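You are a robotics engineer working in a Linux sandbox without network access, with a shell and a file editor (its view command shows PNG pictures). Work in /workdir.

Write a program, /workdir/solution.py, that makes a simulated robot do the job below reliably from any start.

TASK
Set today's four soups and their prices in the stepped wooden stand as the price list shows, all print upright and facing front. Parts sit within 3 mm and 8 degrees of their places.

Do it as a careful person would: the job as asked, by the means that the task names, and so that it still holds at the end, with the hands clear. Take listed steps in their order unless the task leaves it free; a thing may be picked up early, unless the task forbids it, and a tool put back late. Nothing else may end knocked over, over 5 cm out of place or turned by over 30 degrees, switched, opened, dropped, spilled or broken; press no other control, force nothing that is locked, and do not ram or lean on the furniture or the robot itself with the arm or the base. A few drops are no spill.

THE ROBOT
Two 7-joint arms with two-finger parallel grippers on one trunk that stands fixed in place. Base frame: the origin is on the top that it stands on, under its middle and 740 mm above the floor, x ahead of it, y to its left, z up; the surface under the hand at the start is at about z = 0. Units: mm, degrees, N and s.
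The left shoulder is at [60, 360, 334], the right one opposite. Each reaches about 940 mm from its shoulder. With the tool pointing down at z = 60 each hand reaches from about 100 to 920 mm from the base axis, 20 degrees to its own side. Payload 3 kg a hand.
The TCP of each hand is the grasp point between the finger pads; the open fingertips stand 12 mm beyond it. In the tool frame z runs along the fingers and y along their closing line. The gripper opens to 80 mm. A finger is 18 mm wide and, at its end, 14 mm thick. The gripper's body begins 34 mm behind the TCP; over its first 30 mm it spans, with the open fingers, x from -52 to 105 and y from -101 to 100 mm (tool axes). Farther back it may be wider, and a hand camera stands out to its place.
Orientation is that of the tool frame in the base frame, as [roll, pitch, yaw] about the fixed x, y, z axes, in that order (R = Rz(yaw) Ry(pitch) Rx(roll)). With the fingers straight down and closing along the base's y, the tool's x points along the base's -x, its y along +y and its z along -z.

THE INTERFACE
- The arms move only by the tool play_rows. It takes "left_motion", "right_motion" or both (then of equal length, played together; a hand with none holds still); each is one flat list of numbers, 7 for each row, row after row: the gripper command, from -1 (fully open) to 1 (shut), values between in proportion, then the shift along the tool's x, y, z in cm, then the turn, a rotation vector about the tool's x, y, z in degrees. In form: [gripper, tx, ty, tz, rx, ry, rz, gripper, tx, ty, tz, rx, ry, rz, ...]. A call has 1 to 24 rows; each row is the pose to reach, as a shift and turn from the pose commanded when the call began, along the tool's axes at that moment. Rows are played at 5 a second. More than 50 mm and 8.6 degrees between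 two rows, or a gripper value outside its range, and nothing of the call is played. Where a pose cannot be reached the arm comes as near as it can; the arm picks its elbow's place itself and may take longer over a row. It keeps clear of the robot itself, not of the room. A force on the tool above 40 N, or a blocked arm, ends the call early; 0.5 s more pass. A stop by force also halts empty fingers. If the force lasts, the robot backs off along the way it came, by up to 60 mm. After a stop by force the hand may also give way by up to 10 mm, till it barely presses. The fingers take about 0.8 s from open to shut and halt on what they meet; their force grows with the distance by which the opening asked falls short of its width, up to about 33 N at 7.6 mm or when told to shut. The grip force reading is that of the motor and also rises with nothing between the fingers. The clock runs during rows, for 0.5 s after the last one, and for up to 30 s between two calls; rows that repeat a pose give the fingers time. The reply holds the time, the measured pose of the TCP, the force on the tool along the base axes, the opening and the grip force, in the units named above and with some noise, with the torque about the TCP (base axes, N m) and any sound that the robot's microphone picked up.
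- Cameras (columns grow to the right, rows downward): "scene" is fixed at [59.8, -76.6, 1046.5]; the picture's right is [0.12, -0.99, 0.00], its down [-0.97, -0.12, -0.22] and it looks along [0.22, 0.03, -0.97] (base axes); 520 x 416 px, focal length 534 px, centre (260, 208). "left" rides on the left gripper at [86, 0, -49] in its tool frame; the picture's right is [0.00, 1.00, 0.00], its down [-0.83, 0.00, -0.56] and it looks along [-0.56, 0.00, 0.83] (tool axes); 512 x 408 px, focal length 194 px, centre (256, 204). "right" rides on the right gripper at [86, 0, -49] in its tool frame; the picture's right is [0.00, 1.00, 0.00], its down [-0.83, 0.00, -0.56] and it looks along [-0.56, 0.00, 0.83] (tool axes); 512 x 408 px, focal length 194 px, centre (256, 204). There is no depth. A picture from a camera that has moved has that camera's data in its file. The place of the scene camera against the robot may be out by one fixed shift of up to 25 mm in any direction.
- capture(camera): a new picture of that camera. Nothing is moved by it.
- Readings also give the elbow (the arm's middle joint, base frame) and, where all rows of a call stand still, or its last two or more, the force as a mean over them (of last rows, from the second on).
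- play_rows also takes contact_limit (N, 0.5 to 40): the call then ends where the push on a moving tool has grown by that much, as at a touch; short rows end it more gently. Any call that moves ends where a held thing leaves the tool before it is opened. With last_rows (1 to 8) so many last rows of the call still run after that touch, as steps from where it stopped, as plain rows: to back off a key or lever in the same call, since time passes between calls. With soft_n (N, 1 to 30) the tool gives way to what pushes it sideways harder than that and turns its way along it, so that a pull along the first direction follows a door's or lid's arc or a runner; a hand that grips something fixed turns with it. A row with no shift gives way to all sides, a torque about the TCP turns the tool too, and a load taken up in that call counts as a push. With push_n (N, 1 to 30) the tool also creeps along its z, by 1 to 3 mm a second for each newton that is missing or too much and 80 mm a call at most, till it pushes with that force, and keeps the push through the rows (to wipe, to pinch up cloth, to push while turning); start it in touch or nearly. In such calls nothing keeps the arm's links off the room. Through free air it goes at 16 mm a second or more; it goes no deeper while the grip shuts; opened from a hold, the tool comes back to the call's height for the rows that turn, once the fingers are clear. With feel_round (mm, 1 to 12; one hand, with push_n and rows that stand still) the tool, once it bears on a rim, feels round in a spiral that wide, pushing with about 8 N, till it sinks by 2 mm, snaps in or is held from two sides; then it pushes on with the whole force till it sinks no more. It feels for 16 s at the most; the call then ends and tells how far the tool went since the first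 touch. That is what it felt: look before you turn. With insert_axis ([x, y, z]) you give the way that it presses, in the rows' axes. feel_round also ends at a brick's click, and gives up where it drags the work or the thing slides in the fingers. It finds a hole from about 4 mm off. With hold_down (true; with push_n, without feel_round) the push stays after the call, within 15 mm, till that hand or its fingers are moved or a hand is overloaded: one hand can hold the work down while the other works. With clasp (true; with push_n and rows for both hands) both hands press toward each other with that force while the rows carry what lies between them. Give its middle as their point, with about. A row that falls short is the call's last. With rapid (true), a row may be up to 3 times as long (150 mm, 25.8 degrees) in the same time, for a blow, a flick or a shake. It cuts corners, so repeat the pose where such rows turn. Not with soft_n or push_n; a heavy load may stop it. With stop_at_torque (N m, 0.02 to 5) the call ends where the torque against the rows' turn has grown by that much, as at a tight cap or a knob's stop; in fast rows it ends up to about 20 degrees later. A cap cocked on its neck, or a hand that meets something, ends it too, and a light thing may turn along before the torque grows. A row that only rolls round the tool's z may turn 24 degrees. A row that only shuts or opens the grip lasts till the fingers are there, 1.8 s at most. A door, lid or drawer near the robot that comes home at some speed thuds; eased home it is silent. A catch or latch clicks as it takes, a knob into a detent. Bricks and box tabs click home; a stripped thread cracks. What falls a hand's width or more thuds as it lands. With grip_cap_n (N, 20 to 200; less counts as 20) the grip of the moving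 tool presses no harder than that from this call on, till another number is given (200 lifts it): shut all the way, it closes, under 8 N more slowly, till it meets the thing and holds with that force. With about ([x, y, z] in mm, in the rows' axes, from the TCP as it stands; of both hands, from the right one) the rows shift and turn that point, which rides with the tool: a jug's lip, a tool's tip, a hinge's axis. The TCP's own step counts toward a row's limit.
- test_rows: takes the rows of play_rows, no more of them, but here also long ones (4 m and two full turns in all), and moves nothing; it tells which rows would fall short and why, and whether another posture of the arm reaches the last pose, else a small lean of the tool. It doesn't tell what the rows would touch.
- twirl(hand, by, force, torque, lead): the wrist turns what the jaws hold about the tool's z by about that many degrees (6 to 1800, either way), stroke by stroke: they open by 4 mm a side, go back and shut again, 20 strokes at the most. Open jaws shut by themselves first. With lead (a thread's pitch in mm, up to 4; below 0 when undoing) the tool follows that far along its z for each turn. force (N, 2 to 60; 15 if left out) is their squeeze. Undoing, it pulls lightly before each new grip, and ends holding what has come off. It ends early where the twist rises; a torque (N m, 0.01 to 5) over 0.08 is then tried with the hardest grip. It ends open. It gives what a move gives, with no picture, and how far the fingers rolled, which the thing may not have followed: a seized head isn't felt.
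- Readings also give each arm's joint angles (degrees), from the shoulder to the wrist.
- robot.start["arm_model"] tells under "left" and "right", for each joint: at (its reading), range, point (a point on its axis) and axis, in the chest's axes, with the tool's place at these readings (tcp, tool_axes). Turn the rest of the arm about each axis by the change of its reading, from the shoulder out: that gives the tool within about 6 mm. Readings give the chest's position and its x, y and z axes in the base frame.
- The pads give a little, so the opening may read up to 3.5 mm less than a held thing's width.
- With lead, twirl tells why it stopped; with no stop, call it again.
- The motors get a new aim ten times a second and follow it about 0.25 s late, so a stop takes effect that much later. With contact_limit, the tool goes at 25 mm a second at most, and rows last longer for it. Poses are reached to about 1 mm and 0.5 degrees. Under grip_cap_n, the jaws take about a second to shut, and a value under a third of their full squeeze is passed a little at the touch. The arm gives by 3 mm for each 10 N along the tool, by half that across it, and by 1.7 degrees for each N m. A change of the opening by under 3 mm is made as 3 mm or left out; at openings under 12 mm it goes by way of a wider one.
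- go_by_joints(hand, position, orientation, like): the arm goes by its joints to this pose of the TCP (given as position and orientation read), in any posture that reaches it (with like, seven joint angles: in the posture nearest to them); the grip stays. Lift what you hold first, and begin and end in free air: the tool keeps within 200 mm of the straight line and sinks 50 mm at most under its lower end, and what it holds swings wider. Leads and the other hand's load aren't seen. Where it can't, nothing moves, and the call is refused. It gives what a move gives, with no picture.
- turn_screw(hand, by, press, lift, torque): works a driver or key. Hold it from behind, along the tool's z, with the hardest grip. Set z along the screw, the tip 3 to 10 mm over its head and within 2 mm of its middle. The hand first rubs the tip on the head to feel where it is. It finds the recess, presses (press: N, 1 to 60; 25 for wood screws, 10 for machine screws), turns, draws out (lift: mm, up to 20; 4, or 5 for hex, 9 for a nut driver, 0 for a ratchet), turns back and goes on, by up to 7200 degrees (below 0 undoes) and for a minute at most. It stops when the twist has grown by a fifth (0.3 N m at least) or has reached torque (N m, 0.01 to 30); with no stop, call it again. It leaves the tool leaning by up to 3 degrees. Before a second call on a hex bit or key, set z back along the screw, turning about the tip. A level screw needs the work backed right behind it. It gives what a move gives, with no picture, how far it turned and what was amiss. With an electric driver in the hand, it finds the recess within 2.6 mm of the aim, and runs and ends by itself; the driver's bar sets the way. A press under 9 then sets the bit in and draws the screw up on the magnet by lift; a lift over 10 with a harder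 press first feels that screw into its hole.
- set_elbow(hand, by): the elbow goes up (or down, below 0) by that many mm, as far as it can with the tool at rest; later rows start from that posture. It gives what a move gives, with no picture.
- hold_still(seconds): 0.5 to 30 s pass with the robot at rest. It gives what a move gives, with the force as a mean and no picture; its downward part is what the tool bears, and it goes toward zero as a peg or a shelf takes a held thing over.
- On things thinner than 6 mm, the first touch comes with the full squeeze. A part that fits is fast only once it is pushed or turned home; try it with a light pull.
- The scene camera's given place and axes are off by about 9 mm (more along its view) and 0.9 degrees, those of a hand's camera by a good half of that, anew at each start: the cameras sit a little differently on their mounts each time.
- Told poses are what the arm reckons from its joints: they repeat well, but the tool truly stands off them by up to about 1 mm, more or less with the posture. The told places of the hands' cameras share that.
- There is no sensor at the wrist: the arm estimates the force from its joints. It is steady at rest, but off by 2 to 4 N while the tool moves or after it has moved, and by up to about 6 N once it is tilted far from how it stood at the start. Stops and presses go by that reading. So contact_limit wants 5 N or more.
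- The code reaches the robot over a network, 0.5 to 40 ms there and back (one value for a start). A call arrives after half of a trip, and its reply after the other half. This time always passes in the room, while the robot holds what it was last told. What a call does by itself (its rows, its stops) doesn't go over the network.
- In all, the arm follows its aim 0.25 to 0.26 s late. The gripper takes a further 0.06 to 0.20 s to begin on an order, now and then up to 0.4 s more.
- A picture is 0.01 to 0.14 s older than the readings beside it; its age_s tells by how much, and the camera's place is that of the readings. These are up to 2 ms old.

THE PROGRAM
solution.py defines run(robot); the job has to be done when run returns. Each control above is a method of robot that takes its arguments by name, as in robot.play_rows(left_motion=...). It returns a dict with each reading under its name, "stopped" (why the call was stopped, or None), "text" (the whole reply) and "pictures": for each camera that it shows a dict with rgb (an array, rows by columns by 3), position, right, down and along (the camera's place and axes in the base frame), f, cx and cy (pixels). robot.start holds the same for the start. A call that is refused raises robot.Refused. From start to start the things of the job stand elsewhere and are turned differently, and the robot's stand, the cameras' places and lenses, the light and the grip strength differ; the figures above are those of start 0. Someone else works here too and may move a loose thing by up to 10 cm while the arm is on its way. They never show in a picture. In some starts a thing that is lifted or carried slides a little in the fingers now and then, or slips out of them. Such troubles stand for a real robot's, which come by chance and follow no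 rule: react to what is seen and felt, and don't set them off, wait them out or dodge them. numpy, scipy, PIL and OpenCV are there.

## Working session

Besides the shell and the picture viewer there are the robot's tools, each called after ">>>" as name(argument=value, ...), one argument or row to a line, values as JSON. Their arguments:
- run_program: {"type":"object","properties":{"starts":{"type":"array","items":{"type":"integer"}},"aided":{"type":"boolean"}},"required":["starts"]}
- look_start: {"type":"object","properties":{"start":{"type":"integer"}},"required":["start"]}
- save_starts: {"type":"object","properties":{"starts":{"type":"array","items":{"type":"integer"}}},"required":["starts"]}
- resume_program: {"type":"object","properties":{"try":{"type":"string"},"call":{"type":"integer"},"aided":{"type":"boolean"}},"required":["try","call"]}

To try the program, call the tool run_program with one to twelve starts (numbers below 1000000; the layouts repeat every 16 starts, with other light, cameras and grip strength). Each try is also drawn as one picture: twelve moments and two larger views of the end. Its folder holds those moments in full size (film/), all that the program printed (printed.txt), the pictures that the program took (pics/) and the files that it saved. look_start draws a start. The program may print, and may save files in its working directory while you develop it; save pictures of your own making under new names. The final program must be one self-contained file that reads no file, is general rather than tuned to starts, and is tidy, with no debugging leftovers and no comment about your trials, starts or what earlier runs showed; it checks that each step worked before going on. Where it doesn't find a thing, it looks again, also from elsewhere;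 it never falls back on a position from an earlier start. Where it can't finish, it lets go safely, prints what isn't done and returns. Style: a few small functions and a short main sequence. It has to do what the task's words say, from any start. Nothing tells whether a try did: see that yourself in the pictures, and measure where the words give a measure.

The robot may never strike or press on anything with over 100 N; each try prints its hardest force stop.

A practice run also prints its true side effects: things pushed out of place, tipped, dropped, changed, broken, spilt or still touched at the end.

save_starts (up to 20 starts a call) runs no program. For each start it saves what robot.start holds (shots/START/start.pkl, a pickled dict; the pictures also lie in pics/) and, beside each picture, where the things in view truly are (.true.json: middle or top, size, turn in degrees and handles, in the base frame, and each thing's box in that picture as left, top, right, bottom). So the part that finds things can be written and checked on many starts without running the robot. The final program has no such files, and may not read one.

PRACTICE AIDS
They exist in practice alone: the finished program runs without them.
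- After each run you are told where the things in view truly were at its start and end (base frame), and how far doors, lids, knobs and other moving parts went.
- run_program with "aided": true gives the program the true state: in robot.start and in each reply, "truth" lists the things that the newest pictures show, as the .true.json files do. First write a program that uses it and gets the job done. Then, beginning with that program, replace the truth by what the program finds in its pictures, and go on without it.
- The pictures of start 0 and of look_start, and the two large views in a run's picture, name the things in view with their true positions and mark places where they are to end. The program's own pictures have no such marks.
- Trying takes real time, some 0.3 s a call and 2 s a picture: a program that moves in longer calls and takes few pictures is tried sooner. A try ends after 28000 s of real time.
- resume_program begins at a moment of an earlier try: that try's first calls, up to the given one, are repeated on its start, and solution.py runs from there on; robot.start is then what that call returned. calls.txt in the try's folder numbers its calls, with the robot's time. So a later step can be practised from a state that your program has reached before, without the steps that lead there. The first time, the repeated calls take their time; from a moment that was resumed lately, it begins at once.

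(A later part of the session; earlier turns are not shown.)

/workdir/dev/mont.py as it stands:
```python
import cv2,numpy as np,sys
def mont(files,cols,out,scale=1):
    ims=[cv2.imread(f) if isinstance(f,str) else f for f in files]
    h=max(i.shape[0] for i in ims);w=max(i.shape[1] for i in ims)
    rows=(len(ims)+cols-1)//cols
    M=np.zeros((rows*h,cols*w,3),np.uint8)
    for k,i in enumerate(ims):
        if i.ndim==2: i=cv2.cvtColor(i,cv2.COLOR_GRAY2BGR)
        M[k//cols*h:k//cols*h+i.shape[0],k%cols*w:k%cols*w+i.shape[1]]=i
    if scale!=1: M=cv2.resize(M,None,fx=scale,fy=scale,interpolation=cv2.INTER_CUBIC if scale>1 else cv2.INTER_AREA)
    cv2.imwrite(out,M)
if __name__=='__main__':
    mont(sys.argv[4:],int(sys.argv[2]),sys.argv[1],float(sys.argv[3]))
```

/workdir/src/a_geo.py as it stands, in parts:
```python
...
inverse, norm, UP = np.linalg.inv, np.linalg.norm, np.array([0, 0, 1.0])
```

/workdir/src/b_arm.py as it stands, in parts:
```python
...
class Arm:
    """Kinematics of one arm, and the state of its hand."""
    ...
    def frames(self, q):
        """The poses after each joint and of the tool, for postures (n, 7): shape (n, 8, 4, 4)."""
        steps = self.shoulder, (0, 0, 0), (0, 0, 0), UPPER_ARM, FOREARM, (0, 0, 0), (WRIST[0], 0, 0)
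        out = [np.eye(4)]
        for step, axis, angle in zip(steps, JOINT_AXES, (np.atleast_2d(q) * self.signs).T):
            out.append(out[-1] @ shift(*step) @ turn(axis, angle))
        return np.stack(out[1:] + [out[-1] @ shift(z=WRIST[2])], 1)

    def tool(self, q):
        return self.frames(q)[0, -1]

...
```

```bash
cd /workdir/dev; cat > t102.py <<'E'
import pickle,numpy as np,collections
start,R=pickle.load(open('/tmp/hops2.pkl','rb'))
for k in (0,1):
  for held in (0,1):
    ok=collections.Counter(); bad=collections.Counter(); last=80
    for r in R:
        if r['open'] is not None and r['k']==k: last=r['open']
        if r['k']!=k or (13<last<18)!=held: continue
        q=np.linspace(r['a'],r['b'],40); cells={(int((a+40)//20),int((b+210)//20)) for a,b in q[:,5:]}
        for c in cells: (bad if r['out'] in('ref','other') else ok)[c]+=1
    print('arm',k,'bar',held,' q7 ->',*['%7d'%(-210+20*j) for j in range(8)])
    for i in range(3,10): print('   q6 %4d       '%(-40+20*i),*['%4d/%-2d'%(ok[i,j],bad[i,j]) for j in range(8)])
E
python t102.py
```

```text
arm 0 bar 0  q7 ->    -210    -190    -170    -150    -130    -110     -90     -70
   q6   20          18/1    52/1    62/0   128/0   165/0   150/0   156/0   158/0 
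   q6   40          31/0    67/0   104/1   160/1   218/2   258/1   269/1   221/3 
   q6   60          24/1    70/1   128/1   187/2   238/4   288/3   386/3   440/3 
   q6   80          13/0    49/0    76/1    81/1    85/1   127/0   212/0   359/1 
   q6  100           0/0     5/1    14/0    10/0    15/0    14/0    20/0    22/0 
   q6  120           0/0     0/0     0/0     2/0     3/0     4/0     5/0     5/0 
   q6  140           0/0     0/0     0/0     1/0     1/0     0/0     0/0     0/0 
arm 0 bar 1  q7 ->    -210    -190    -170    -150    -130    -110     -90     -70
   q6   20          15/0    23/0    29/0    45/0    61/0    67/0    79/0    83/0 
   q6   40          15/0    14/0    14/0    15/0    17/0    18/0    19/0    24/0 
   q6   60           6/0     6/0    11/0     4/0     3/0     4/0     4/0     2/0 
   q6   80           0/0     0/0     2/0     1/0     1/0     0/0     0/0     0/0 
   q6  100           0/0     1/0     0/0     0/0     0/0     0/0     0/0     0/0 
   q6  120           0/0     0/0     0/0     0/0     0/0     0/0     0/0     0/0 
   q6  140           0/0     0/0     0/0     0/0     0/0     0/0     0/0     0/0 
arm 1 bar 0  q7 ->    -210    -190    -170    -150    -130    -110     -90     -70
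   q6   20          15/0    40/4    48/10   71/15   99/5   133/11  174/7   175/6 
   q6   40          23/0    51/0   102/19  138/52  168/29  212/14  234/21  225/9 
   q6   60          15/1    51/5    85/7   109/18  133/12  215/11  395/18  490/9 
   q6   80          11/1    45/1    67/1    62/3    67/6    99/0   134/5   302/1 
   q6  100           1/0     1/0    10/0    10/1    14/2    16/2    26/1    21/0 
   q6  120           0/0     1/0     2/0     3/0     3/0     2/1     0/1     0/0 
   q6  140           0/0     1/0     0/0     0/0     0/0     0/0     0/1     0/2 
arm 1 bar 1  q7 ->    -210    -190    -170    -150    -130    -110     -90     -70
   q6   20           6/0    14/0    23/0    28/0    32/0    49/1    59/1    74/2 
   q6   40          13/0    14/0    15/0    20/1    19/1    30/1    30/2    35/2 
   q6   60           4/0     2/0    10/1    13/2    12/1     8/1     8/1     7/0 
   q6   80           1/0     2/0     1/0     5/0     2/0     1/1     3/1     5/1 
   q6  100           0/0     0/0     0/0     0/0     1/0     1/0     1/0     0/0 
   q6  120           0/0     0/0     0/0     1/0     1/0     0/0     0/0     0/0 
   q6  140           0/0     0/0     0/0     0/0     0/0     0/0     0/0     0/0 
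```

```bash
cd /workdir/dev; cat > t103.py <<'E'
from ld import *
import collections
start,R=pickle.load(open('/tmp/hops2.pkl','rb'))
arms=[Arm(n,start) for n in ('right','left')]
print(arms[0].tool(arms[0].rest)[:3,3])
for r in R:
    f=arms[r['k']].frames(r['b'])[0]; r['z']=f[-1,2,3]; r['wr']=norm(f[5,:2,3]-arms[r['k']].shoulder[:2]); r['tr']=norm(f[-1,:2,3]-arms[r['k']].shoulder[:2]); r['x']=f[-1,0,3]
for key,bins in dict(z=[0,300,400,500,600,700,800,900,1200],wr=[0,50,100,150,200,250,300,2000],tr=[0,100,150,200,250,300,2000],x=[-500,-100,0,100,200,2000]).items():
    print(key)
    for a,b in zip(bins,bins[1:]):
        c=collections.Counter(r['out'] for r in R if a<=r[key]<b); c2=collections.Counter(r['out'] for r in R if a<=r[key]<b and r['q2e']<-45)
        print('  ',a,b,' '.join('%s %d'%(k,c[k]) for k in('ok','unk','other','ref')),'| q2<-45',' '.join('%s %d'%(k,c2[k]) for k in('ok','unk','other','ref')))
I=lambda v:str(np.round(v).astype(int).tolist()).replace(' ','')
for r in R:
    if r['out']=='other' and r['q2e']>=-45: print(r['path'],r['n'],I(r['a']),I(r['b']),I(r['e']))
E
python t103.py
```

```text
[ 232.   -360.1   975.26]
z
   0 300 ok 2896 unk 287 other 3 ref 288 | q2<-45 ok 6 unk 0 other 0 ref 0
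   300 400 ok 774 unk 155 other 1 ref 4 | q2<-45 ok 67 unk 9 other 0 ref 1
   400 500 ok 278 unk 47 other 0 ref 12 | q2<-45 ok 18 unk 2 other 0 ref 0
   500 600 ok 407 unk 41 other 0 ref 2 | q2<-45 ok 10 unk 2 other 0 ref 1
   600 700 ok 1196 unk 119 other 2 ref 1 | q2<-45 ok 7 unk 3 other 2 ref 1
   700 800 ok 320 unk 29 other 4 ref 0 | q2<-45 ok 3 unk 1 other 3 ref 0
   800 900 ok 18 unk 3 other 1 ref 0 | q2<-45 ok 5 unk 2 other 1 ref 0
   900 1200 ok 1130 unk 48 other 2 ref 1 | q2<-45 ok 3 unk 2 other 2 ref 1
wr
   0 50 ok 1126 unk 47 other 1 ref 0 | q2<-45 ok 1 unk 1 other 1 ref 0
   50 100 ok 10 unk 0 other 1 ref 0 | q2<-45 ok 7 unk 0 other 1 ref 0
   100 150 ok 9 unk 6 other 0 ref 1 | q2<-45 ok 7 unk 6 other 0 ref 1
   150 200 ok 50 unk 10 other 4 ref 2 | q2<-45 ok 25 unk 3 other 4 ref 1
   200 250 ok 404 unk 49 other 0 ref 13 | q2<-45 ok 69 unk 10 other 0 ref 2
   250 300 ok 945 unk 117 other 2 ref 7 | q2<-45 ok 10 unk 1 other 2 ref 0
   300 2000 ok 4475 unk 500 other 5 ref 285 | q2<-45 ok 0 unk 0 other 0 ref 0
tr
   0 100 ok 1 unk 2 other 1 ref 1 | q2<-45 ok 1 unk 2 other 1 ref 1
   100 150 ok 8 unk 3 other 1 ref 1 | q2<-45 ok 6 unk 3 other 1 ref 0
   150 200 ok 1196 unk 57 other 4 ref 2 | q2<-45 ok 13 unk 6 other 4 ref 0
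   200 250 ok 197 unk 32 other 3 ref 8 | q2<-45 ok 27 unk 5 other 2 ref 1
   250 300 ok 240 unk 33 other 0 ref 3 | q2<-45 ok 28 unk 2 other 0 ref 1
   300 2000 ok 5377 unk 602 other 4 ref 293 | q2<-45 ok 44 unk 3 other 0 ref 1
x
   -500 -100 ok 19 unk 6 other 2 ref 8 | q2<-45 ok 13 unk 1 other 1 ref 1
   -100 0 ok 40 unk 6 other 4 ref 26 | q2<-45 ok 16 unk 4 other 4 ref 2
   0 100 ok 64 unk 7 other 1 ref 71 | q2<-45 ok 6 unk 4 other 1 ref 1
   100 200 ok 541 unk 55 other 1 ref 14 | q2<-45 ok 14 unk 7 other 1 ref 0
   200 2000 ok 6355 unk 655 other 5 ref 189 | q2<-45 ok 70 unk 5 other 1 ref 0
121 209 [50,57,150,97,56,169,-30] [40,40,123,105,54,148,-22] [-21,13,158,97,54,174,-55]
123 67 [-7,0,20,147,32,40,35] [73,-1,-7,147,38,36,51] [21,-1,45,146,39,37,51]
t99 1368 [116,11,-39,143,-42,15,87] [-6,0,22,127,33,96,33] [42,0,-26,127,33,96,34]
107 575 [11,1,16,132,23,55,-32] [-57,1,36,130,25,60,-137] [-14,1,-8,130,26,61,-137]
107 1356 [86,1,-8,152,25,6,69] [28,0,37,124,9,53,-48] [75,0,-10,124,9,53,-48]
```

```bash
cd /workdir; cat runs/032_start122/printed.txt | tail -5 | cut -c1-300; tail -3 runs/032_start122/notes.txt | cut -c1-250; ls -la runs/032_start122 | head; free -m; cat /sys/fs/cgroup/memory.max /sys/fs/cgroup/memory.peak /sys/fs/cgroup/memory.events 2>/dev/null; dmesg 2>/dev/null | tail -3; df -h /workdir /tmp | cat; du -sh runs
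```

```text
 435  44 c219 !!NoWay no free way for the right arm [-77, -169, 147] survey/read_parts/look/travel/rest/travel
 460  44 c221 !!NoWay go_by_joints was refused: it found no way there; nothing moved [-137, -125, 284] survey/read_parts/look/travel/hop/call
 460  44 c221 !!NoWay no free way for the right arm [-137, -125, 284] look_around/look_around/survey/read_parts/look/travel
total 1524
drwxr-xr-x  4 agent agent    4096 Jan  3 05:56 .
drwxr-xr-x 80 agent agent    4096 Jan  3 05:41 ..
-rw-r--r--  1 agent agent    5186 Jan  1  1970 calls.txt
drwxr-xr-x  2 agent agent    4096 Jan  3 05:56 film
-rw-r--r--  1 agent agent 1417318 Jan  1  1970 film.png
-rw-r--r--  1 agent agent    1864 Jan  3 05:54 notes.txt
drwxr-xr-x  2 agent agent    4096 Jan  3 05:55 pics
-rw-r--r--  1 agent agent       0 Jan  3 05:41 printed.txt
-rw-r--r--  1 agent agent  110345 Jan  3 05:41 solution.py
               total        used        free      shared  buff/cache   available
Mem:            3984         373        3267          13         583        3611
Swap:              0           0           0
Filesystem      Size  Used Avail Use% Mounted on
/dev/vda        252G   11G   72G  13% /
/dev/vda        252G   11G   72G  13% /
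8.5G	runs
```

```bash
cd /workdir; cat src/c_see.py
```

```text
# ------------------------------------------------------------------ seeing

TABLE_GREEN = 0.085  # the table's greenness once the colour cast is taken out
CELL, CHART_CORNER, CHART_SIZE = 2.0, np.array([-100.0, -800]), (450, 800)
CELLS = np.stack(np.meshgrid(*map(np.arange, CHART_SIZE)), -1) * CELL + CHART_CORNER


def greenness(red, green):
    return (green - red) / (green + red + 30)


def red_gain(red, green):
    """The factor on red that takes the colour cast out of a picture that mostly shows the table."""
    hue = greenness(red, green)
    table = np.abs(hue - np.percentile(hue[(hue > 0.04) & (hue < 0.16)], 70)) < 0.02
    red, green = np.median(red[table]), np.median(green[table])
    return float((green - TABLE_GREEN * (green + 30)) / (red * (1 + TABLE_GREEN)))


def blur(image, sigma):
    return cv2.GaussianBlur(np.asarray(image, np.float32), (0, 0), sigma)


class View:
    """A picture of a hand camera; balls are the parts of the robot that may stand in it."""

    def __init__(self, shot, arm, tool, balls):
        self.told, self.arm, self.tool, self.balls = told_camera(shot), arm, tool, balls
        self.hand = [(tool @ where, half + 2) for where, half in hand_boxes(arm.opening)[:FINGERS + 2]]
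        self.load = [(tool @ where, half + 3) for where, half in arm.hand()[HAND_BOXES:]]
        self.focal, self.centre = shot["f"], np.array([shot["cx"], shot["cy"]]) - 0.5
        self.size = np.array(shot["rgb"].shape[1::-1])
        red, green, blue = cv2.split(blur(shot["rgb"], 0.5))
        arm.red_gain = arm.red_gain or red_gain(red, green)
        self.green = greenness(red * arm.red_gain, green) / TABLE_GREEN
        self.grey = (red + green + blue) / 3
        self.grey /= self.grey.mean()
        plain = (np.abs(self.green - 1.1) < 0.4) & (self.grey > 0.42)
        self.shade = self.grey * (blur(plain, 9) + 1e-3) / (blur(self.grey * plain, 9) + 1e-3)
        self.table = np.min([self.green, 1.5 * self.shade - 0.3, 2 - 15 * greenness(green, blue)], 0)
        self.usable = ~self.doubtful()
        self.table[~self.usable | (blur(self.green > 1.9, 2) > 0.03)] = 0
        self.wood = blur(np.where(self.green < -0.8, 1, -1) * self.usable, 1.5)[2::4, 2::4].copy()

    @property
    def camera(self):
        return self.told @ self.arm.mount_error

    def project(self, points, camera=None):
        local = apply(inverse(self.camera if camera is None else camera), points)
        return self.centre + self.focal * local[..., :2] / np.maximum(local[..., 2:], 1e-3)

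    def sample(self, image, pixels):
        return ndimage.map_coordinates(image, [pixels[..., 1], pixels[..., 0]], order=1)

    def sees(self, points, boxes=()):
        """Which points lie in the picture and are hidden neither by the robot nor by these boxes."""
        pixels = self.project(points)
        seen = ((pixels > 3) & (pixels < self.size - 4)).all(-1)
        seen[seen] = ~hidden(self.camera[:3, 3], points[seen], self.hand + list(boxes), self.balls)
        return seen

    def sharpness(self, corners, boxes):
        """How finely the picture shows these rectangles; 0 for those that are partly hidden."""
        sharp = sharpness(self.camera[None], self.focal, corners, self.size[1] / 2)[0]
        return sharp * self.sees(probes(corners), boxes).all(1)

    def rays(self, step):
        """The lines of sight through squares of step pixels, each as far as a depth of 1 mm."""
        pixels = np.stack(np.meshgrid(*[np.arange((step - 1) / 2, size, step) for size in self.size]), -1)
        return np.dstack([(pixels - self.centre) / self.focal, np.ones(pixels.shape[:2])]) @ self.camera[:3, :3].T

    def depths(self, boxes):
        """For each pixel the depth of the nearest of these boxes."""
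        depths = np.array([ray_lengths(self.camera[:3, 3], row, boxes) for row in self.rays(2)])
        return cv2.resize(depths, self.size.tolist(), interpolation=cv2.INTER_NEAREST)

    def doubtful(self):
        """The pixels that may show the robot, or show the table too coarsely."""
        eye = self.camera[:3, 3]
        ends = eye + 650 * self.rays(4)
        hand, body = (hidden(eye, ends.reshape(-1, 3), *screens).reshape(ends.shape[:2])
                      for screens in ((self.hand + self.load,), (MAST_BOXES, self.balls)))
        mask = cv2.dilate(np.uint8(hand), np.ones((7, 7))) | body | (ends[..., 2] > 0) | (unit(ends - eye)[..., 2] > -0.4)
        return cv2.resize(mask, self.size.tolist(), interpolation=cv2.INTER_NEAREST) > 0

    def flattened(self, image, plane, corner, step, size):
        """An image as it appears on the x-y plane of a pose, in a grid from a corner on."""
        lens = np.array([[self.focal, 0, self.centre[0]], [0, self.focal, self.centre[1]], [0, 0, 1]])
        raster = np.array([[step, 0, corner[0]], [0, step, corner[1]], [0, 0, 0], [0, 0, 1]])
        return cv2.warpPerspective(image, lens @ (inverse(self.camera) @ plane)[:3] @ raster, size,
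                                   flags=cv2.INTER_LINEAR | cv2.WARP_INVERSE_MAP)

    def chart(self, image, height):
        return self.flattened(np.float32(image), shift(z=height), CHART_CORNER, CELL, CHART_SIZE)

    def patch(self, face, half):
        """The grey picture of a rectangle, at two pixels a millimetre."""
        return self.flattened(self.grey, face, 0.25 - np.array(half), 0.5, (int(4 * half[0]), int(4 * half[1])))


def ray_lengths(eye, rays, boxes):
    """After how many of its own lengths each ray from the eye meets a box."""
    poses, halves = stack(boxes)
    begin, along = (eye - poses[:, None, :3, 3]) @ poses[:, :3, :3], rays @ poses[:, :3, :3] + 1e-9
    a, b = (-halves[:, None] - begin) / along, (halves[:, None] - begin) / along
    enter, leave = np.minimum(a, b).max(2), np.maximum(a, b).min(2)
    return np.where((enter < leave) & (enter > 0), enter, np.inf).min(0)


def hidden(eye, points, boxes, balls=()):
    """Which points are hidden from the eye by boxes or balls."""
    rays = points - eye
    blocked = ray_lengths(eye, rays, boxes) < 1 - 1.5 / norm(rays, axis=1)
    if len(balls):
        ahead = unit(rays) @ (balls[:, :3] - eye).T
        aside = ((balls[:, :3] - eye) ** 2).sum(1) - ahead ** 2
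        blocked |= ((aside < balls[:, 3] ** 2) & (ahead > 0) & (ahead < norm(rays, axis=1)[:, None])).any(1)
    return blocked


def find_rectangles(chart, half, yaw_step, least, margins=(1.5, 8)):
    """Yields the level poses at which a rectangle is filled in a chart while its rim is not, best first."""
    reach = int((norm(half) + margins[1]) / CELL)
    spots = (np.stack(np.meshgrid(*[np.arange(-reach, reach + 1)] * 2), -1) * CELL)
    scores, yaws = np.zeros(chart.shape, np.float32), np.zeros(chart.shape)
    for yaw in np.arange(0, 180, yaw_step):
        out = (np.abs(spots @ turn(2, yaw)[:2, :2]) - half).max(-1)
        inside, rim = out < -1, (out > margins[0]) & (out < margins[1])
        score = cv2.filter2D(chart, -1, inside / inside.sum() - rim / rim.sum(), borderType=cv2.BORDER_CONSTANT)
        yaws[score > scores], scores = yaw, np.maximum(score, scores)
    while scores.max() > least:
        best = np.unravel_index(scores.argmax(), scores.shape)
        found = shift(*CELLS[best]) @ turn(2, yaws[best])
        yield found, scores[best]
        scores[covered([(found, np.array(half))], 7)] = 0


def covered(boxes, margin):
    """The cells of a chart under these boxes."""
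    mask = np.zeros(CHART_SIZE[::-1], np.uint8)
    for where, half in boxes:
        half = np.r_[half + margin, 0][:3]
        corners = apply(where, half * grid(*[(-1, 1)] * 3))[:, :2]
        cv2.fillConvexPoly(mask, cv2.convexHull(np.int32((corners - CHART_CORNER) / CELL + 0.5)), 1)
    return mask > 0


def outline(corners, spacing, inset=2.0):
    """Points along a line of corners, each with its direction: shape (n, 2, 3)."""
    corners, out = np.array(corners, float), []
    for a, b in zip(corners[:-1], corners[1:]):
        length = norm(b - a)
        out += [(a + unit(b - a) * s, unit(b - a)) for s in np.linspace(inset, length - inset, 1 + int(length / spacing))]
    return np.array(out)


def rectangle(x, y, z, spacing):
    """The outline of a level rectangle, anticlockwise seen from above."""
    return outline([(x[i], y[j], z) for i, j in ((0, 0), (1, 0), (1, 1), (0, 1), (0, 0))], spacing)


def find_edges(view, image, edges, reach, least):
    """Search across model edges for a rise of the image to their left; gives pixels, normals and which were found."""
    pixels = view.project(edges[:, 0])
    along = unit(view.project(edges[:, 0] + 0.5 * edges[:, 1]) - pixels)
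    normals = np.c_[along[:, 1], -along[:, 0]]
    steps = np.arange(-reach - 1, reach + 1.01, 0.5)
    lines = pixels[:, None] + steps[:, None] * normals[:, None]
    profile = np.mean([view.sample(image, lines + s * along[:, None]) for s in (-1, 0, 1)], 0)
    rise, steps = (profile[:, 2:] - profile[:, :-2]), steps[1:-1]
    peaks = (rise[:, 1:-1] >= rise[:, :-2]) & (rise[:, 1:-1] > rise[:, 2:]) & (rise[:, 1:-1] > least)
    best = 1 + (peaks * np.sqrt(np.abs(rise[:, 1:-1])) * np.exp(-(steps[1:-1] / reach) ** 2)).argmax(1)
    a, b, c = (rise[np.arange(len(best)), best + k] for k in (-1, 0, 1))
    offset = steps[best] + 0.25 * np.clip((a - c) / np.minimum(a - 2 * b + c, -1e-9), -1, 1)
    return pixels + offset[:, None] * normals, normals, peaks.any(1)


def fit(where, spread, views, model, reaches, arms=()):
    """Fit a pose, and the camera mounts of these arms, to the edges in the views.

    spread tells how far each of the pose's six freedoms may be off. model(view, pose) lists the visible edges
    as (image, edges in the thing's frame, least rise). Gives the pose and the share of edges that agree with it.
    """
    spread = np.r_[np.maximum(spread, 1e-4), np.tile([5, 5, 5, 0.6, 0.6, 0.6], len(arms))]
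    x = np.r_[np.zeros(6), *[between(np.eye(4), arm.mount_error) for arm in arms]]

    def misses(x, matches):
        mounts = {arm: twist(x[6 * i + 6:6 * i + 12]) for i, arm in enumerate(arms)}
        placed = where @ twist(x[:6])
        return np.concatenate([((view.project(apply(placed, points), view.told @ mounts.get(view.arm, view.arm.mount_error))
                                 - pixels) * normals).sum(1) for view, points, pixels, normals in matches])

    for reach in reaches:
        placed, matches, count = where @ twist(x[:6]), [], 0
        for view in views:
            zoom = np.clip(view.focal / apply(inverse(view.camera), placed[:3, 3])[2], 1, 2)
            for image, edges, least in model(view, placed):
                if len(edges):
                    moved = np.stack([apply(placed, edges[:, 0]), edges[:, 1] @ placed[:3, :3].T], 1)
                    pixels, normals, found = find_edges(view, image, moved, round(reach * zoom), least)
                    matches.append((view, edges[found, 0], pixels[found], normals[found] / zoom))
                    count += len(edges)
        if sum(len(match[1]) for match in matches) < 6:
            return placed, 0.0
        miss = misses(x, matches)
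        slopes = np.array([(misses(x + 0.01 * e, matches) - miss) / 0.01 for e in np.eye(len(x))]).T
        step = np.zeros(len(x))
        for scale in np.geomspace(reach, max(reach / 5, 0.4), 6):
            weights = 1 / (1 + ((miss + slopes @ step) / scale) ** 2) ** 2
            step = -np.linalg.solve(slopes.T * weights @ slopes + np.diag(spread ** -2),
                                    slopes.T * weights @ miss + x / spread ** 2)
        x += step
        for i, arm in enumerate(arms):
            arm.mount_error = twist(x[6 * i + 6:6 * i + 12])
    return where @ twist(x[:6]), (np.abs(miss + slopes @ step) < 1).sum() / count


def rectangles(frames, half):
    """The corners of rectangles in the x-y planes of these poses."""
    return apply(frames, np.array([(-1, -1, 0), (1, -1, 0), (1, 1, 0), (-1, 1, 0)]) * np.r_[half, 0])


def probes(corners):
    """Points spread over rectangles (m, 4, 3)."""
    return np.concatenate([corners, (corners + np.roll(corners, 1, 1)) / 2, corners.mean(1, keepdims=True)], 1)


def sharpness(cameras, focal, corners, lowest):
    """Pixels a millimetre, in their worst direction, on rectangles (m, 4, 3) for cameras (n, 4, 4).

    It is 0 for those that face away, leave the picture or reach below the row lowest, counted from its middle.
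    """
    local = (corners.reshape(-1, 3) - cameras[:, None, :3, 3]) @ cameras[:, :3, :3]
    pixels = (focal * local[..., :2] / np.maximum(local[..., 2:], 1e-3)).reshape(len(cameras), -1, 4, 2)
    inside = ((pixels > (-243, -191)) & (pixels < (243, lowest))).all((2, 3))
    u, v = [(pixels[:, :, a] + pixels[:, :, 2] - pixels[:, :, 0] - pixels[:, :, b])
            / (2 * norm(corners[:, a] - corners[:, 0], axis=1)[:, None]) for a, b in ((1, 3), (3, 1))]
    area = u[..., 1] * v[..., 0] - u[..., 0] * v[..., 1]
    total = (u ** 2 + v ** 2).sum(-1) / 2 + 1e-9
    return inside * np.maximum(area, 0) / np.sqrt(total + np.sqrt(np.maximum(total ** 2 - area ** 2, 0)))
```

```bash
cd /workdir; cut -c1-230 runs/032_start122/notes.txt; tail -14 runs/032_start122/calls.txt | cut -c1-200; ls -la runs/032_start122/pics | tail -3; cat runs/032_start112/printed.txt | tail -3 | cut -c1-200; tail -3 runs/032_start112/notes.txt | cut -c1-200
```

```text
 237  27 c117 !!NoWay go_by_joints was refused: it found no way there; nothing moved [448, -69, 641] read_parts/look/travel/hop/hop/call
 238  27 c119 !!NoWay go_by_joints was refused: it found no way there; nothing moved [327, -127, 447] survey/read_parts/look/travel/hop/call
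 240  27 c121 !!NoWay go_by_joints was refused: it found no way there; nothing moved [294, -88, 476] survey/read_parts/look/travel/hop/call
 241  27 c123 !!NoWay go_by_joints was refused: it found no way there; nothing moved [109, -138, 529] survey/read_parts/look/travel/hop/call
 241  27 c123 !!NoWay no free way for the left arm [109, -138, 529] look_around/look_around/survey/read_parts/look/travel
 245  27 c125 !!NoWay go_by_joints was refused: it found no way there; nothing moved [297, -245, 304] survey/read_parts/look/travel/hop/call
 246  27 c127 !!NoWay go_by_joints was refused: it found no way there; nothing moved [482, -76, 387] survey/read_parts/look/travel/hop/call
 247  27 c129 !!NoWay go_by_joints was refused: it found no way there; nothing moved [406, -108, 500] survey/read_parts/look/travel/hop/call
 250  27 c131 !!NoWay go_by_joints was refused: it found no way there; nothing moved [483, 166, 476] survey/read_parts/look/travel/hop/call
 250  27 c131 !!NoWay no free way for the left arm [483, 166, 476] look_around/look_around/survey/read_parts/look/travel
 435  44 c219 !!NoWay no free way for the right arm [-77, -169, 147] look_around/look_around/survey/read_parts/look/travel
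 435  44 c219 !!NoWay no free way for the right arm [-77, -169, 147] survey/read_parts/look/travel/rest/travel
 460  44 c221 !!NoWay go_by_joints was refused: it found no way there; nothing moved [-137, -125, 284] survey/read_parts/look/travel/hop/call
 460  44 c221 !!NoWay no free way for the right arm [-137, -125, 284] look_around/look_around/survey/read_parts/look/travel
214 474.5 s go_by_joints
215 476.7 s go_by_joints
216 479.6 s go_by_joints
217 482.3 s go_by_joints
218 485.1 s go_by_joints
219 487.9 s go_by_joints
220 488.9 s hold_still
221 488.9 s capture
222 492.5 s go_by_joints
223 494.8 s go_by_joints
224 497.4 s go_by_joints
225 499.8 s go_by_joints
226 500.8 s hold_still
227 500.8 s capture
-rw-r--r-- 1 agent agent 288041 Jan  1  1970 268_left.png
-rw-r--r-- 1 agent agent    196 Jan  1  1970 274_right.json
-rw-r--r-- 1 agent agent 250646 Jan  1  1970 274_right.png
Looking again: the stand was not seen clearly
Not done: step 1 pocket 1, step 1 pocket 3, step 1 pocket 4, step 1 pocket 5, step 2 pocket 1, step 2 pocket 2, step 2 pocket 3, step 2 pocket 4, step 2 pocket 5, step 3 pocket 1, step 3 pocket 3, ste
real 4947 cpu 2016 pics 26
 441  26 c129 !!NoWay no free way for the right arm [-116, -223, 800] overlook/cover/look/travel/rest/travel
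 441  26 c129 !!Trouble the stand was not seen clearly [-116, -223, 800] run/work/look_around/look_around/get_bearings/find_stand_again
 441  26 c129 !!NoWay no free way for the right arm [-116, -223, 800] run/run/rest/travel
```

View /workdir/runs/032_start122/film.png

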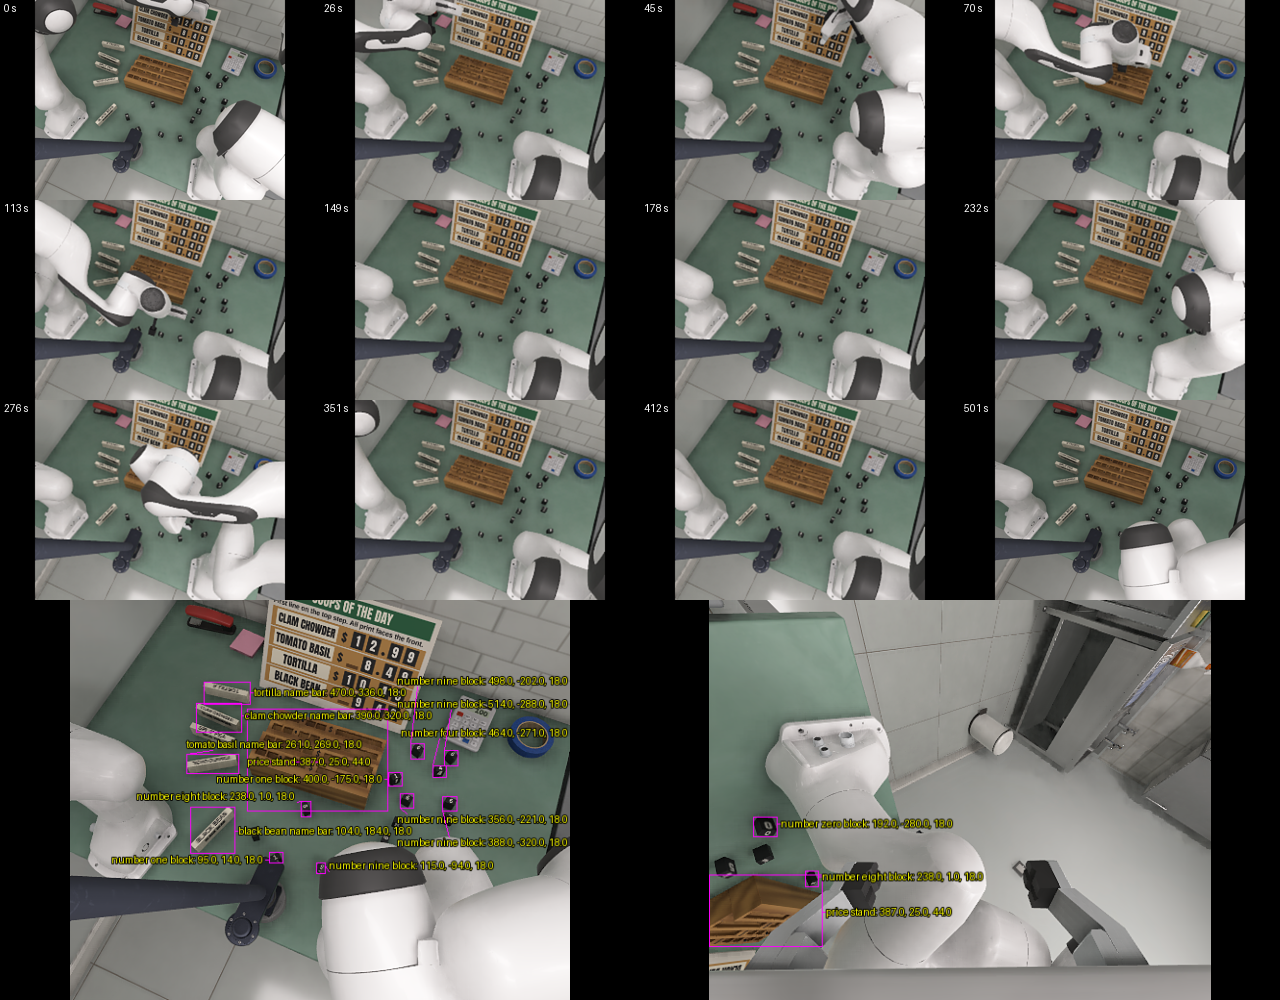

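```bash
cd /workdir; cat runs/032_start*/notes.txt | grep '!!' | sed -E 's/^ *[0-9]+ +[0-9]+ c[0-9]+ //; s/\[[-0-9, ]*\] ?//g' | awk '{n=split($NF,a,"/"); $NF=a[n-2]"/"a[n-1]"/"a[n]; print}' | sed -E 's/(left|right) arm/arm/' | sort | uniq -c | sort -rn | cut -c1-170 | head -40; grep -h real runs/032_start*/printed.txt
```

```text
    315 !!NoWay no free way for the arm travel/rest/travel
    207 !!NoWay no free way for the arm cover/look/travel
    187 !!NoWay go_by_joints was refused: it found no way there; nothing moved travel/hop/call
     56 !!NoWay no free way for the arm examine/look/travel
     46 !!NoWay no free way for the arm read_parts/look/travel
     26 !!NoWay no free way for the arm take/visit/travel
     25 !!Trouble the stand was not seen clearly look_around/get_bearings/find_stand_again
     20 !!NoWay the arm cannot go down here relay/take/lower
     15 !!NoWay go_by_joints was refused: it found no way there; nothing moved hop/hop/call
      8 !!Trouble a part slipped out of the fingers visit/slide/call
      5 !!Trouble a part does not sit in its pocket fill_next/deliver/insert
      3 !!Trouble a part slipped out of the fingers travel/hop/call
      3 !!Trouble a part has been swept out of a tight place work/fill_next/rake_out
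      3 !!Trouble a part did not stay where it was set down fill_next/relay/set_down
      3 !!NoWay the arm took another posture rest/travel/hop
      3 !!NoWay the arm took another posture look/travel/hop
      3 !!NoWay a part did not go into its pocket fill_next/deliver/insert
      2 !!NoWay the arm took another posture travel/hop/hop
      2 !!NoWay no free way for the arm set_down/look/travel
      2 !!NoWay no free way for the arm insert/visit/travel
      1 !!Trouble stopped (left hand): the force on the tool passed its limit at 40 N (the readings are from after the stop); the commande visit/travel/hop
      1 !!Trouble a part did not stay where it was set down clear_strays/relay/set_down
      1 !!NoWay the arm cannot go down here deliver/take/lower
      1 !!NoWay no free way for the arm run/rest/travel
      1 !!Misfit the stand has been moved look_at_stand/picture/check_stand
      1 !!Misfit the stand has been moved look/picture/check_stand
      1 !!Misfit the hand met something on its way down rake_out/take/lower
      1 !!Misfit the hand met something on its way down deliver/insert/lower
      1 !!Misfit the fingers did not get a part free fill_next/deliver/take
      1 !!Misfit a part is no longer where it was fill_next/deliver/take
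real 4947 cpu 2016 pics 26
real 4073 cpu 682 pics 234
real 2874 cpu 392 pics 160
real 4623 cpu 868 pics 240
real 3018 cpu 451 pics 153
real 2838 cpu 357 pics 150
real 9439 cpu 4002 pics 306
real 3342 cpu 514 pics 184
real 2943 cpu 431 pics 169
real 5408 cpu 1268 pics 214
real 3798 cpu 606 pics 213
```

```bash
cd /workdir; cat src/h_survey.py src/h_trays.py
```

```text
# ------------------------------------------------------------------ looking around

def gain(have, need):
    """The worth of a view: how much nearer it brings rectangles to being seen as finely as needed."""
    before = np.minimum(np.array(have) / need, 1) ** 2
    return lambda sharp: np.maximum(np.minimum(sharp / need, 1) ** 2 - before, 0).sum(-1)


def cover(rig, corners, need, count, least, arms=None):
    """Take up to count pictures, so that these rectangles are seen as finely as needed."""
    for _ in range(count if len(corners) else 0):
        have = np.max([view.sharpness(corners, rig.world.screens()) for view in rig.world.views] + [0 * corners[:, 0, 0]], 0)
        if not rig.look(corners, gain(have, need), least, arms):
            return


def table_patches(spots, half):
    return rectangles(np.array([shift(x, y, 18) for x, y in spots]).reshape(-1, 4, 4), (half, half))


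def overlook(rig):
    """Take a few pictures of the whole table with each hand."""
    for arm in rig.arms:
        side = np.sign(arm.shoulder[1])
        cover(rig, table_patches(itertools.product(range(30, 720, 95), side * np.arange(-100, 720, 100)), 5), 0.4, 3, 2, [arm])


def calibrate(rig):
    """Fit the stand and the cameras' mounts together, in close pictures from all sides."""
    world = rig.world
    corners = rectangles(world.stand @ shift(z=50), STAND_HALF + 15)[None]
    for arm, heading in itertools.product(rig.arms, range(0, 360, 90)):
        rig.look(corners, gain([0], 1.0), 0.1, [arm], heading=heading)
    for pockets, reaches in ((False, [12, 8, 5, 3]), (True, [2, 2, 2])):
        world.stand, share = fit(world.stand, [20, 20, 0, 0, 0, 5], world.views, stand_model(pockets=pockets), reaches, rig.arms)
    if share < 0.7:
        raise Trouble("the stand was not seen clearly")


def study_list(rig):
    """Read the price list from close by."""
    world = rig.world
    for _ in range(3):
        view = rig.look(rectangles(world.board @ shift(y=135, z=5), (215, 115))[None], gain([0], 1.2))
        if view:
            board, share = fit(find_list(world.views), [20, 15, 20, 2, 5, 3], [view], list_model, [12, 8, 5, 3, 2, 2])
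            if share > 0.55:
                world.board, world.wanted = board, read_list(view, board)
                return
    raise Trouble("the price list could not be read")


def take_stock(world):
    """Keep the parts that the pictures still show where they stood, and add those that they show elsewhere."""
    world.parts = [part for part in world.parts if not part.stray and part.is_there(world.views, world.screens(part))]
    world.parts += find_parts(world.views, world.screens())
    for part in world.parts:
        part.refit(world.views, world.screens(part))
        part.study(world.views, world.screens(part))


def read_parts(rig, parts):
    """Look at the fronts of these parts until all are legible or no viewpoint shows more."""
    world = rig.world
    for _ in range(30):
        parts = [part for part in parts if part in world.parts]
        faces = [face for part in parts for face in part.unread()]
        view = faces and rig.look(np.array([face[0] for face in faces]), gain([face[1] for face in faces], LEGIBLE * 1.1), 0.1)
        if not view:
            return
        for part in parts:
            screens = world.screens(part)
            if view in clearest(world.views, part.pose[:3, 3], screens):
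                if not part.has_its_colour([view], screens):
                    world.parts.remove(part)
                    continue
                part.refit(world.views, screens)
                part.study(world.views, screens)


def survey(rig):
    """Find and read the parts that rest on the table."""
    world = rig.world
    take_stock(world)
    for _ in range(3):
        known = list(world.parts)
        spots = [(low + high) / 2 for low, high in tiles(world.unexplained(), 30)]
        cover(rig, table_patches([spot for spot in spots if spot[0] < world.edges[0] - 150], 6), 0.7, 6, 0.5)
        read_parts(rig, world.parts)
        take_stock(world)
        if world.parts == known:
            break


def find_furniture(rig):
    """Find the stand, the list and the table's edges for the first time."""
    world = rig.world
    rig.look(rectangles(shift(560) @ turn(2, -90) @ turn(0, LIST_LEAN) @ shift(y=150), (330, 150))[None], gain([0], 1.0))
    world.stand, world.board = find_stand(world.views, rig.random), find_list(world.views)
    if world.board is None:
        raise Trouble("the price list was not found")
    world.measure_table()
    calibrate(rig)
    study_list(rig)
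    world.measure_table()


def find_stand_again(rig):
    world = rig.world
    rig.look(rectangles(world.stand @ shift(z=50), STAND_HALF + 60)[None], gain([0], 1.0))
    if world.fit_stand(world.views)[1] < 0.6:
        world.stand = find_stand(world.views, rig.random)
    world.stand, share, _ = world.fit_stand(world.views)
    if share < 0.6:
        raise Trouble("the stand was not seen clearly")


def get_bearings(rig):
    """Look over the whole table afresh."""
    world = rig.world
    world.settled, world.views = False, []
    if not world.wanted:
        world.edges = None
    overlook(rig)
    if world.wanted:
        find_stand_again(rig)
    else:
        find_furniture(rig)
    world.settled = True


# ------------------------------------------------------------------ parts that have fallen

class Clue:
    """What a picture tells of a part that is not yet known, given the things that are."""

    def __init__(self, view, things, solids):
        ground = np.clip(np.maximum(2 * view.table - 0.8, -1.25 * view.green - 0.75), 0, 1)
        colourless = np.float32(np.clip(2 - 2 * np.abs(view.green), 0, 1) * (1 - ground))
        self.view, self.depths = view, view.depths(solids)
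        self.usable = view.usable & np.isinf(view.depths([(where, half + 1.5) for where, half in things]))
        self.foreign = self.usable * cv2.morphologyEx(colourless, cv2.MORPH_OPEN, np.ones((3, 3)))
        self.ground = self.usable * ground

    def cover(self, image, poses, points, normals):
        """The sum of an image over what the picture would show of a surface in these poses."""
        view, local = self.view, inverse(self.view.camera) @ poses
        spots = apply(local, points)
        facing = np.maximum(-(unit(local[:, None, :3, 3]) @ local[:, :3, :3] @ normals.T)[:, 0], 0)
        columns, rows = np.int32(np.clip(view.centre + 0.5 + view.focal * spots[..., :2] / spots[..., 2:], 0, view.size - 1)).T
        return (facing * image[rows, columns].T * (spots[..., 2] < self.depths[rows, columns].T + 2)).sum(1)


def skin(half):
    """Points spread over a box, and their normals, which are so long that its outline covers about 1."""
    part, points, normals = Part(half, None), [], []
    for face, size in zip(part.faces, part.sizes):
        counts = np.ceil(size[:2] / (3.2 if part.bar else 2.2))
        points.append(apply(face, grid(*[((2 * np.arange(n) + 1) / n - 1) * s for n, s in zip(counts, size)], [0])))
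        normals += [face[:3, 2] * size[0] * size[1] / len(points[-1])] * len(points[-1])
    return np.concatenate(points), np.array(normals) * 4 / norm(normals, axis=1).sum()


def suspects(world, clues, bar):
    """Yields the points at which most pictures show something new that is as bright as a bar, or as dark as a block."""
    heights, votes = np.arange(8, 140, 8), []
    tones = [clue.foreign * (clue.view.shade > 0.55 if bar else cv2.erode(clue.view.shade, np.ones((7, 7))) < 0.6) for clue in clues]
    for z in heights:
        share = sum(clue.view.chart(tone, z) for clue, tone in zip(clues, tones)) / (sum(clue.view.chart(clue.usable, z) for clue in clues) + 1)
        votes.append(blur(share, 2.5) * world.table_cells())
    votes = np.array(votes)
    while votes.max() > 0.25:
        layer, row, column = np.unravel_index(votes.argmax(), votes.shape)
        yield np.r_[CELLS[row, column], heights[layer]]
        votes[:, norm(CELLS - CELLS[row, column], axis=2) < (70 if bar else 30)] = 0


def fit_stray(half, spot, clues, solids, random):
    """The pose near a spot in which a part best fills the new outlines in the pictures, resting on the solids."""
    surface, images, (places, sizes) = skin(half), [clue.foreign - clue.ground for clue in clues], stack(solids)
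    near = point_gaps(spot[None], places, sizes)[0] < 2 * norm(half) + 10

    def merit(poses):
        gaps = box_gaps(poses[:, None], half[None], (places[near], sizes[near]), 0.0)[:, 0]
        return np.mean([clue.cover(image, poses, *surface) for clue, image in zip(clues, images)], 0) \
            + 0.04 * np.minimum(gaps + 0.7, 0) - 0.002 * poses[:, 2, 3]

    poses = shift(*spot) @ twist(random.normal(0, (5, 5, 9, 150, 150, 150), (1500, 6))) \
        @ twist(np.outer(random.uniform(-0.8, 0.8, 1500), (half[0], 0, 0, 0, 0, 0)))
    return climb(poses, merit, np.r_[2 + half / 6, 18, [min(18, 450 / half[0])] * 2], np.geomspace(150, 8, 25), random)[0]


def gather_clues(rig, views, without=None):
    """The clues in these views, and the solids that a fallen part may rest on."""
    world = rig.world
    things = world.contents(without) + [list_box(world.board)] + world.feet
    solids = things + stand_solids(world.stand) + MAST_BOXES + [slab(0)]
    beyond = [box((-FAR, -50), (-FAR, FAR), (-1, 0)), box((-FAR, FAR), (-FAR, world.edges[1] + 10), (-1, 0))]
    return [Clue(view, things + world.props + walls(*world.edges)[1:] + beyond, solids) for view in views], solids


def examine(rig, spot, half):
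    """Look at a spot from all sides; gives the part that lies there, if there is one."""
    world, views = rig.world, []
    for lean, heading in ((0, 0), (50, 0), (50, 90), (50, 180), (50, 270)):
        face = pose(spot + 8 * UP, (world.stand @ turn(2, heading) @ turn(0, lean))[:3, :3])
        views += filter(None, [rig.look(rectangles(face, (half[0] + 15,) * 2)[None], gain([0], 1.6), 0.02, whole=False)])
    if len(views) < 3:
        return None
    clues, solids = gather_clues(rig, views)
    part = Part(half, fit_stray(half, spot, clues, solids, rig.random))
    filled, empty, around = (np.mean([clue.cover(getattr(clue, image), part.pose[None], *skin(half + margin)) for clue in clues])
                             for image, margin in (("foreign", 0), ("ground", 0), ("foreign", 10)))
    note("stray", part.bar, spot, part.pose[:3, 3], part.pose[2, :3], filled, empty, around, part.has_its_colour(views, world.screens()))
    if filled > max(0.15, 3 * empty, 1.6 * around) and part.has_its_colour(views, world.screens()):
        level = Part(half, settled(part, part.pose))
        rests = coincide(part.pose, level.pose)
        if world.begun() or rests and abs(level.pose[2, 2]) > 0.99:
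            part.stray = not (rests and level.settle(views, world.screens()) > 0.6 and coincide(part.pose, level.pose))
            return part if part.stray else level


def find_strays(rig):
    """Search for the parts that are not accounted for: they may lie on the stand, or lean on something."""
    world = rig.world
    for half in (BAR, BLOCK):
        for _ in range(4):
            if not world.lacks(half is BAR):
                break
            spots = first(suspects(world, gather_clues(rig, world.views)[0], half is BAR), 3)
            part = first(filter(None, (examine(rig, spot, half) for spot in spots)))
            if not part:
                break
            world.parts.append(part)
            if not part.stray:
                part.study(world.views, world.screens(part))
                read_parts(rig, [part])


def inspect_stand(rig):
    """Look into the stand, and strike off the parts that are no longer in their pockets."""
    world = rig.world
    views = [rig.look(rectangles(world.stand @ shift(x, z=50), (90, 115))[None], gain([0], 1.2), heading=heading)
             for x, heading in ((-70, 0), (70, 90), (-70, 180), (70, 270))]
    for place, part in list(world.placed.items()):
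        clues, _ = gather_clues(rig, filter(None, views), part)
        filled, empty = (sum(clue.cover(getattr(clue, image), world.pocket(place)[None], *skin(part.half)) for clue in clues)
                         for image in ("foreign", "ground"))
        note("inspect", place, filled[0], empty[0])
        if empty > filled * (0.5 if part.bar else 5) + 0.1:
            world.forget(part)
```

```bash
cd /workdir; for s in 113 115 117 119 120 122 123 124 125 127; do echo "== $s"; grep '!!' runs/032_start$s/notes.txt | grep -v 'was refused' | sed -E 's/^ *[0-9]+ +[0-9]+ c[0-9]+ //; s/\[[-0-9, ]*\] ?//g' | awk '{n=split($NF,a,"/"); $NF=a[n-2]"/"a[n-1]"/"a[n]; print}' | sed -E 's/(left|right) arm/arm/' | grep -E 'no free|cannot go|another' | sort | uniq -c | sort -rn | cut -c1-120; done; grep -nE 'cannot go|no free way.*take' runs/032_start125/notes.txt | cut -c1-150 | head -30
```

```text
== 113
      7 !!NoWay no free way for the arm read_parts/look/travel
      1 !!NoWay the arm cannot go down here deliver/take/lower
== 115
      3 !!NoWay no free way for the arm read_parts/look/travel
      1 !!NoWay no free way for the arm take/visit/travel
== 117
     11 !!NoWay no free way for the arm read_parts/look/travel
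== 119
      4 !!NoWay no free way for the arm travel/rest/travel
      2 !!NoWay no free way for the arm read_parts/look/travel
      1 !!NoWay no free way for the arm set_down/look/travel
== 120
      6 !!NoWay no free way for the arm read_parts/look/travel
      3 !!NoWay no free way for the arm take/visit/travel
== 122
      4 !!NoWay no free way for the arm read_parts/look/travel
      1 !!NoWay no free way for the arm travel/rest/travel
== 123
      5 !!NoWay no free way for the arm read_parts/look/travel
      1 !!NoWay the arm took another posture travel/hop/hop
== 124
      2 !!NoWay no free way for the arm read_parts/look/travel
      2 !!NoWay no free way for the arm insert/visit/travel
== 125
     15 !!NoWay no free way for the arm take/visit/travel
     13 !!NoWay the arm cannot go down here relay/take/lower
      1 !!NoWay the arm took another posture travel/hop/hop
      1 !!NoWay the arm took another posture rest/travel/hop
      1 !!NoWay no free way for the arm set_down/look/travel
      1 !!NoWay no free way for the arm cover/look/travel
== 127
      2 !!NoWay no free way for the arm read_parts/look/travel
178:1762 132 c970 !!NoWay the left arm cannot go down here [-2, -115, 153] run/work/fill_next/relay/take/lower
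184:1780 132 c975 !!NoWay no free way for the left arm [-2, -115, 153] fill_next/relay/take/visit/travel
190:1797 132 c980 !!NoWay no free way for the left arm [-2, -115, 153] fill_next/relay/take/visit/travel
196:1818 132 c987 !!NoWay no free way for the left arm [52, -104, 143] fill_next/relay/take/visit/travel
202:1836 132 c994 !!NoWay no free way for the left arm [52, -104, 143] fill_next/relay/take/visit/travel
205:1862 133 c1001 !!NoWay the left arm cannot go down here [-1, -110, 150] run/work/fill_next/relay/take/lower
211:1884 133 c1009 !!NoWay no free way for the left arm [125, -104, 160] fill_next/relay/take/visit/travel
217:1903 133 c1016 !!NoWay no free way for the left arm [116, -83, 155] fill_next/relay/take/visit/travel
240:2115 146 c1088 !!NoWay no free way for the left arm [270, -64, 206] fill_next/relay/take/visit/travel
243:2148 147 c1097 !!NoWay the left arm cannot go down here [2, -118, 57] run/work/fill_next/relay/take/lower
249:2171 147 c1105 !!NoWay no free way for the left arm [190, -126, 213] fill_next/relay/take/visit/travel
255:2193 147 c1112 !!NoWay no free way for the left arm [286, -54, 225] fill_next/relay/take/visit/travel
258:2219 148 c1119 !!NoWay the left arm cannot go down here [-4, -116, 155] run/work/fill_next/relay/take/lower
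261:2247 149 c1126 !!NoWay the left arm cannot go down here [-3, -114, 146] run/work/fill_next/relay/take/lower
264:2277 150 c1134 !!NoWay the left arm cannot go down here [2, -111, 152] run/work/fill_next/relay/take/lower
267:2307 151 c1143 !!NoWay the left arm cannot go down here [-1, -118, 58] run/work/fill_next/relay/take/lower
288:2489 163 c1212 !!NoWay no free way for the left arm [312, 34, 224] fill_next/relay/take/visit/travel
294:2512 163 c1220 !!NoWay no free way for the left arm [271, 22, 242] fill_next/relay/take/visit/travel
297:2539 164 c1227 !!NoWay the left arm cannot go down here [-5, -115, 158] run/work/fill_next/relay/take/lower
303:2557 164 c1232 !!NoWay no free way for the left arm [-5, -115, 158] fill_next/relay/take/visit/travel
307:2587 165 c1241 !!NoWay the left arm cannot go down here [103, -138, 74] run/work/fill_next/relay/take/lower
313:2610 165 c1250 !!NoWay no free way for the left arm [130, -135, 171] fill_next/relay/take/visit/travel
319:2633 165 c1258 !!NoWay no free way for the left arm [47, -116, 158] fill_next/relay/take/visit/travel
322:2661 166 c1265 !!NoWay the left arm cannot go down here [-1, -110, 144] run/work/fill_next/relay/take/lower
340:2824 179 c1325 !!NoWay the left arm cannot go down here [111, -129, 63] run/work/fill_next/relay/take/lower
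343:2845 180 c1331 !!NoWay the left arm cannot go down here [102, -118, 157] run/work/fill_next/relay/take/lower
349:2866 180 c1339 !!NoWay no free way for the left arm [64, -101, 152] fill_next/relay/take/visit/travel
352:2890 181 c1346 !!NoWay the left arm cannot go down here [107, -132, 71] run/work/fill_next/relay/take/lower
```

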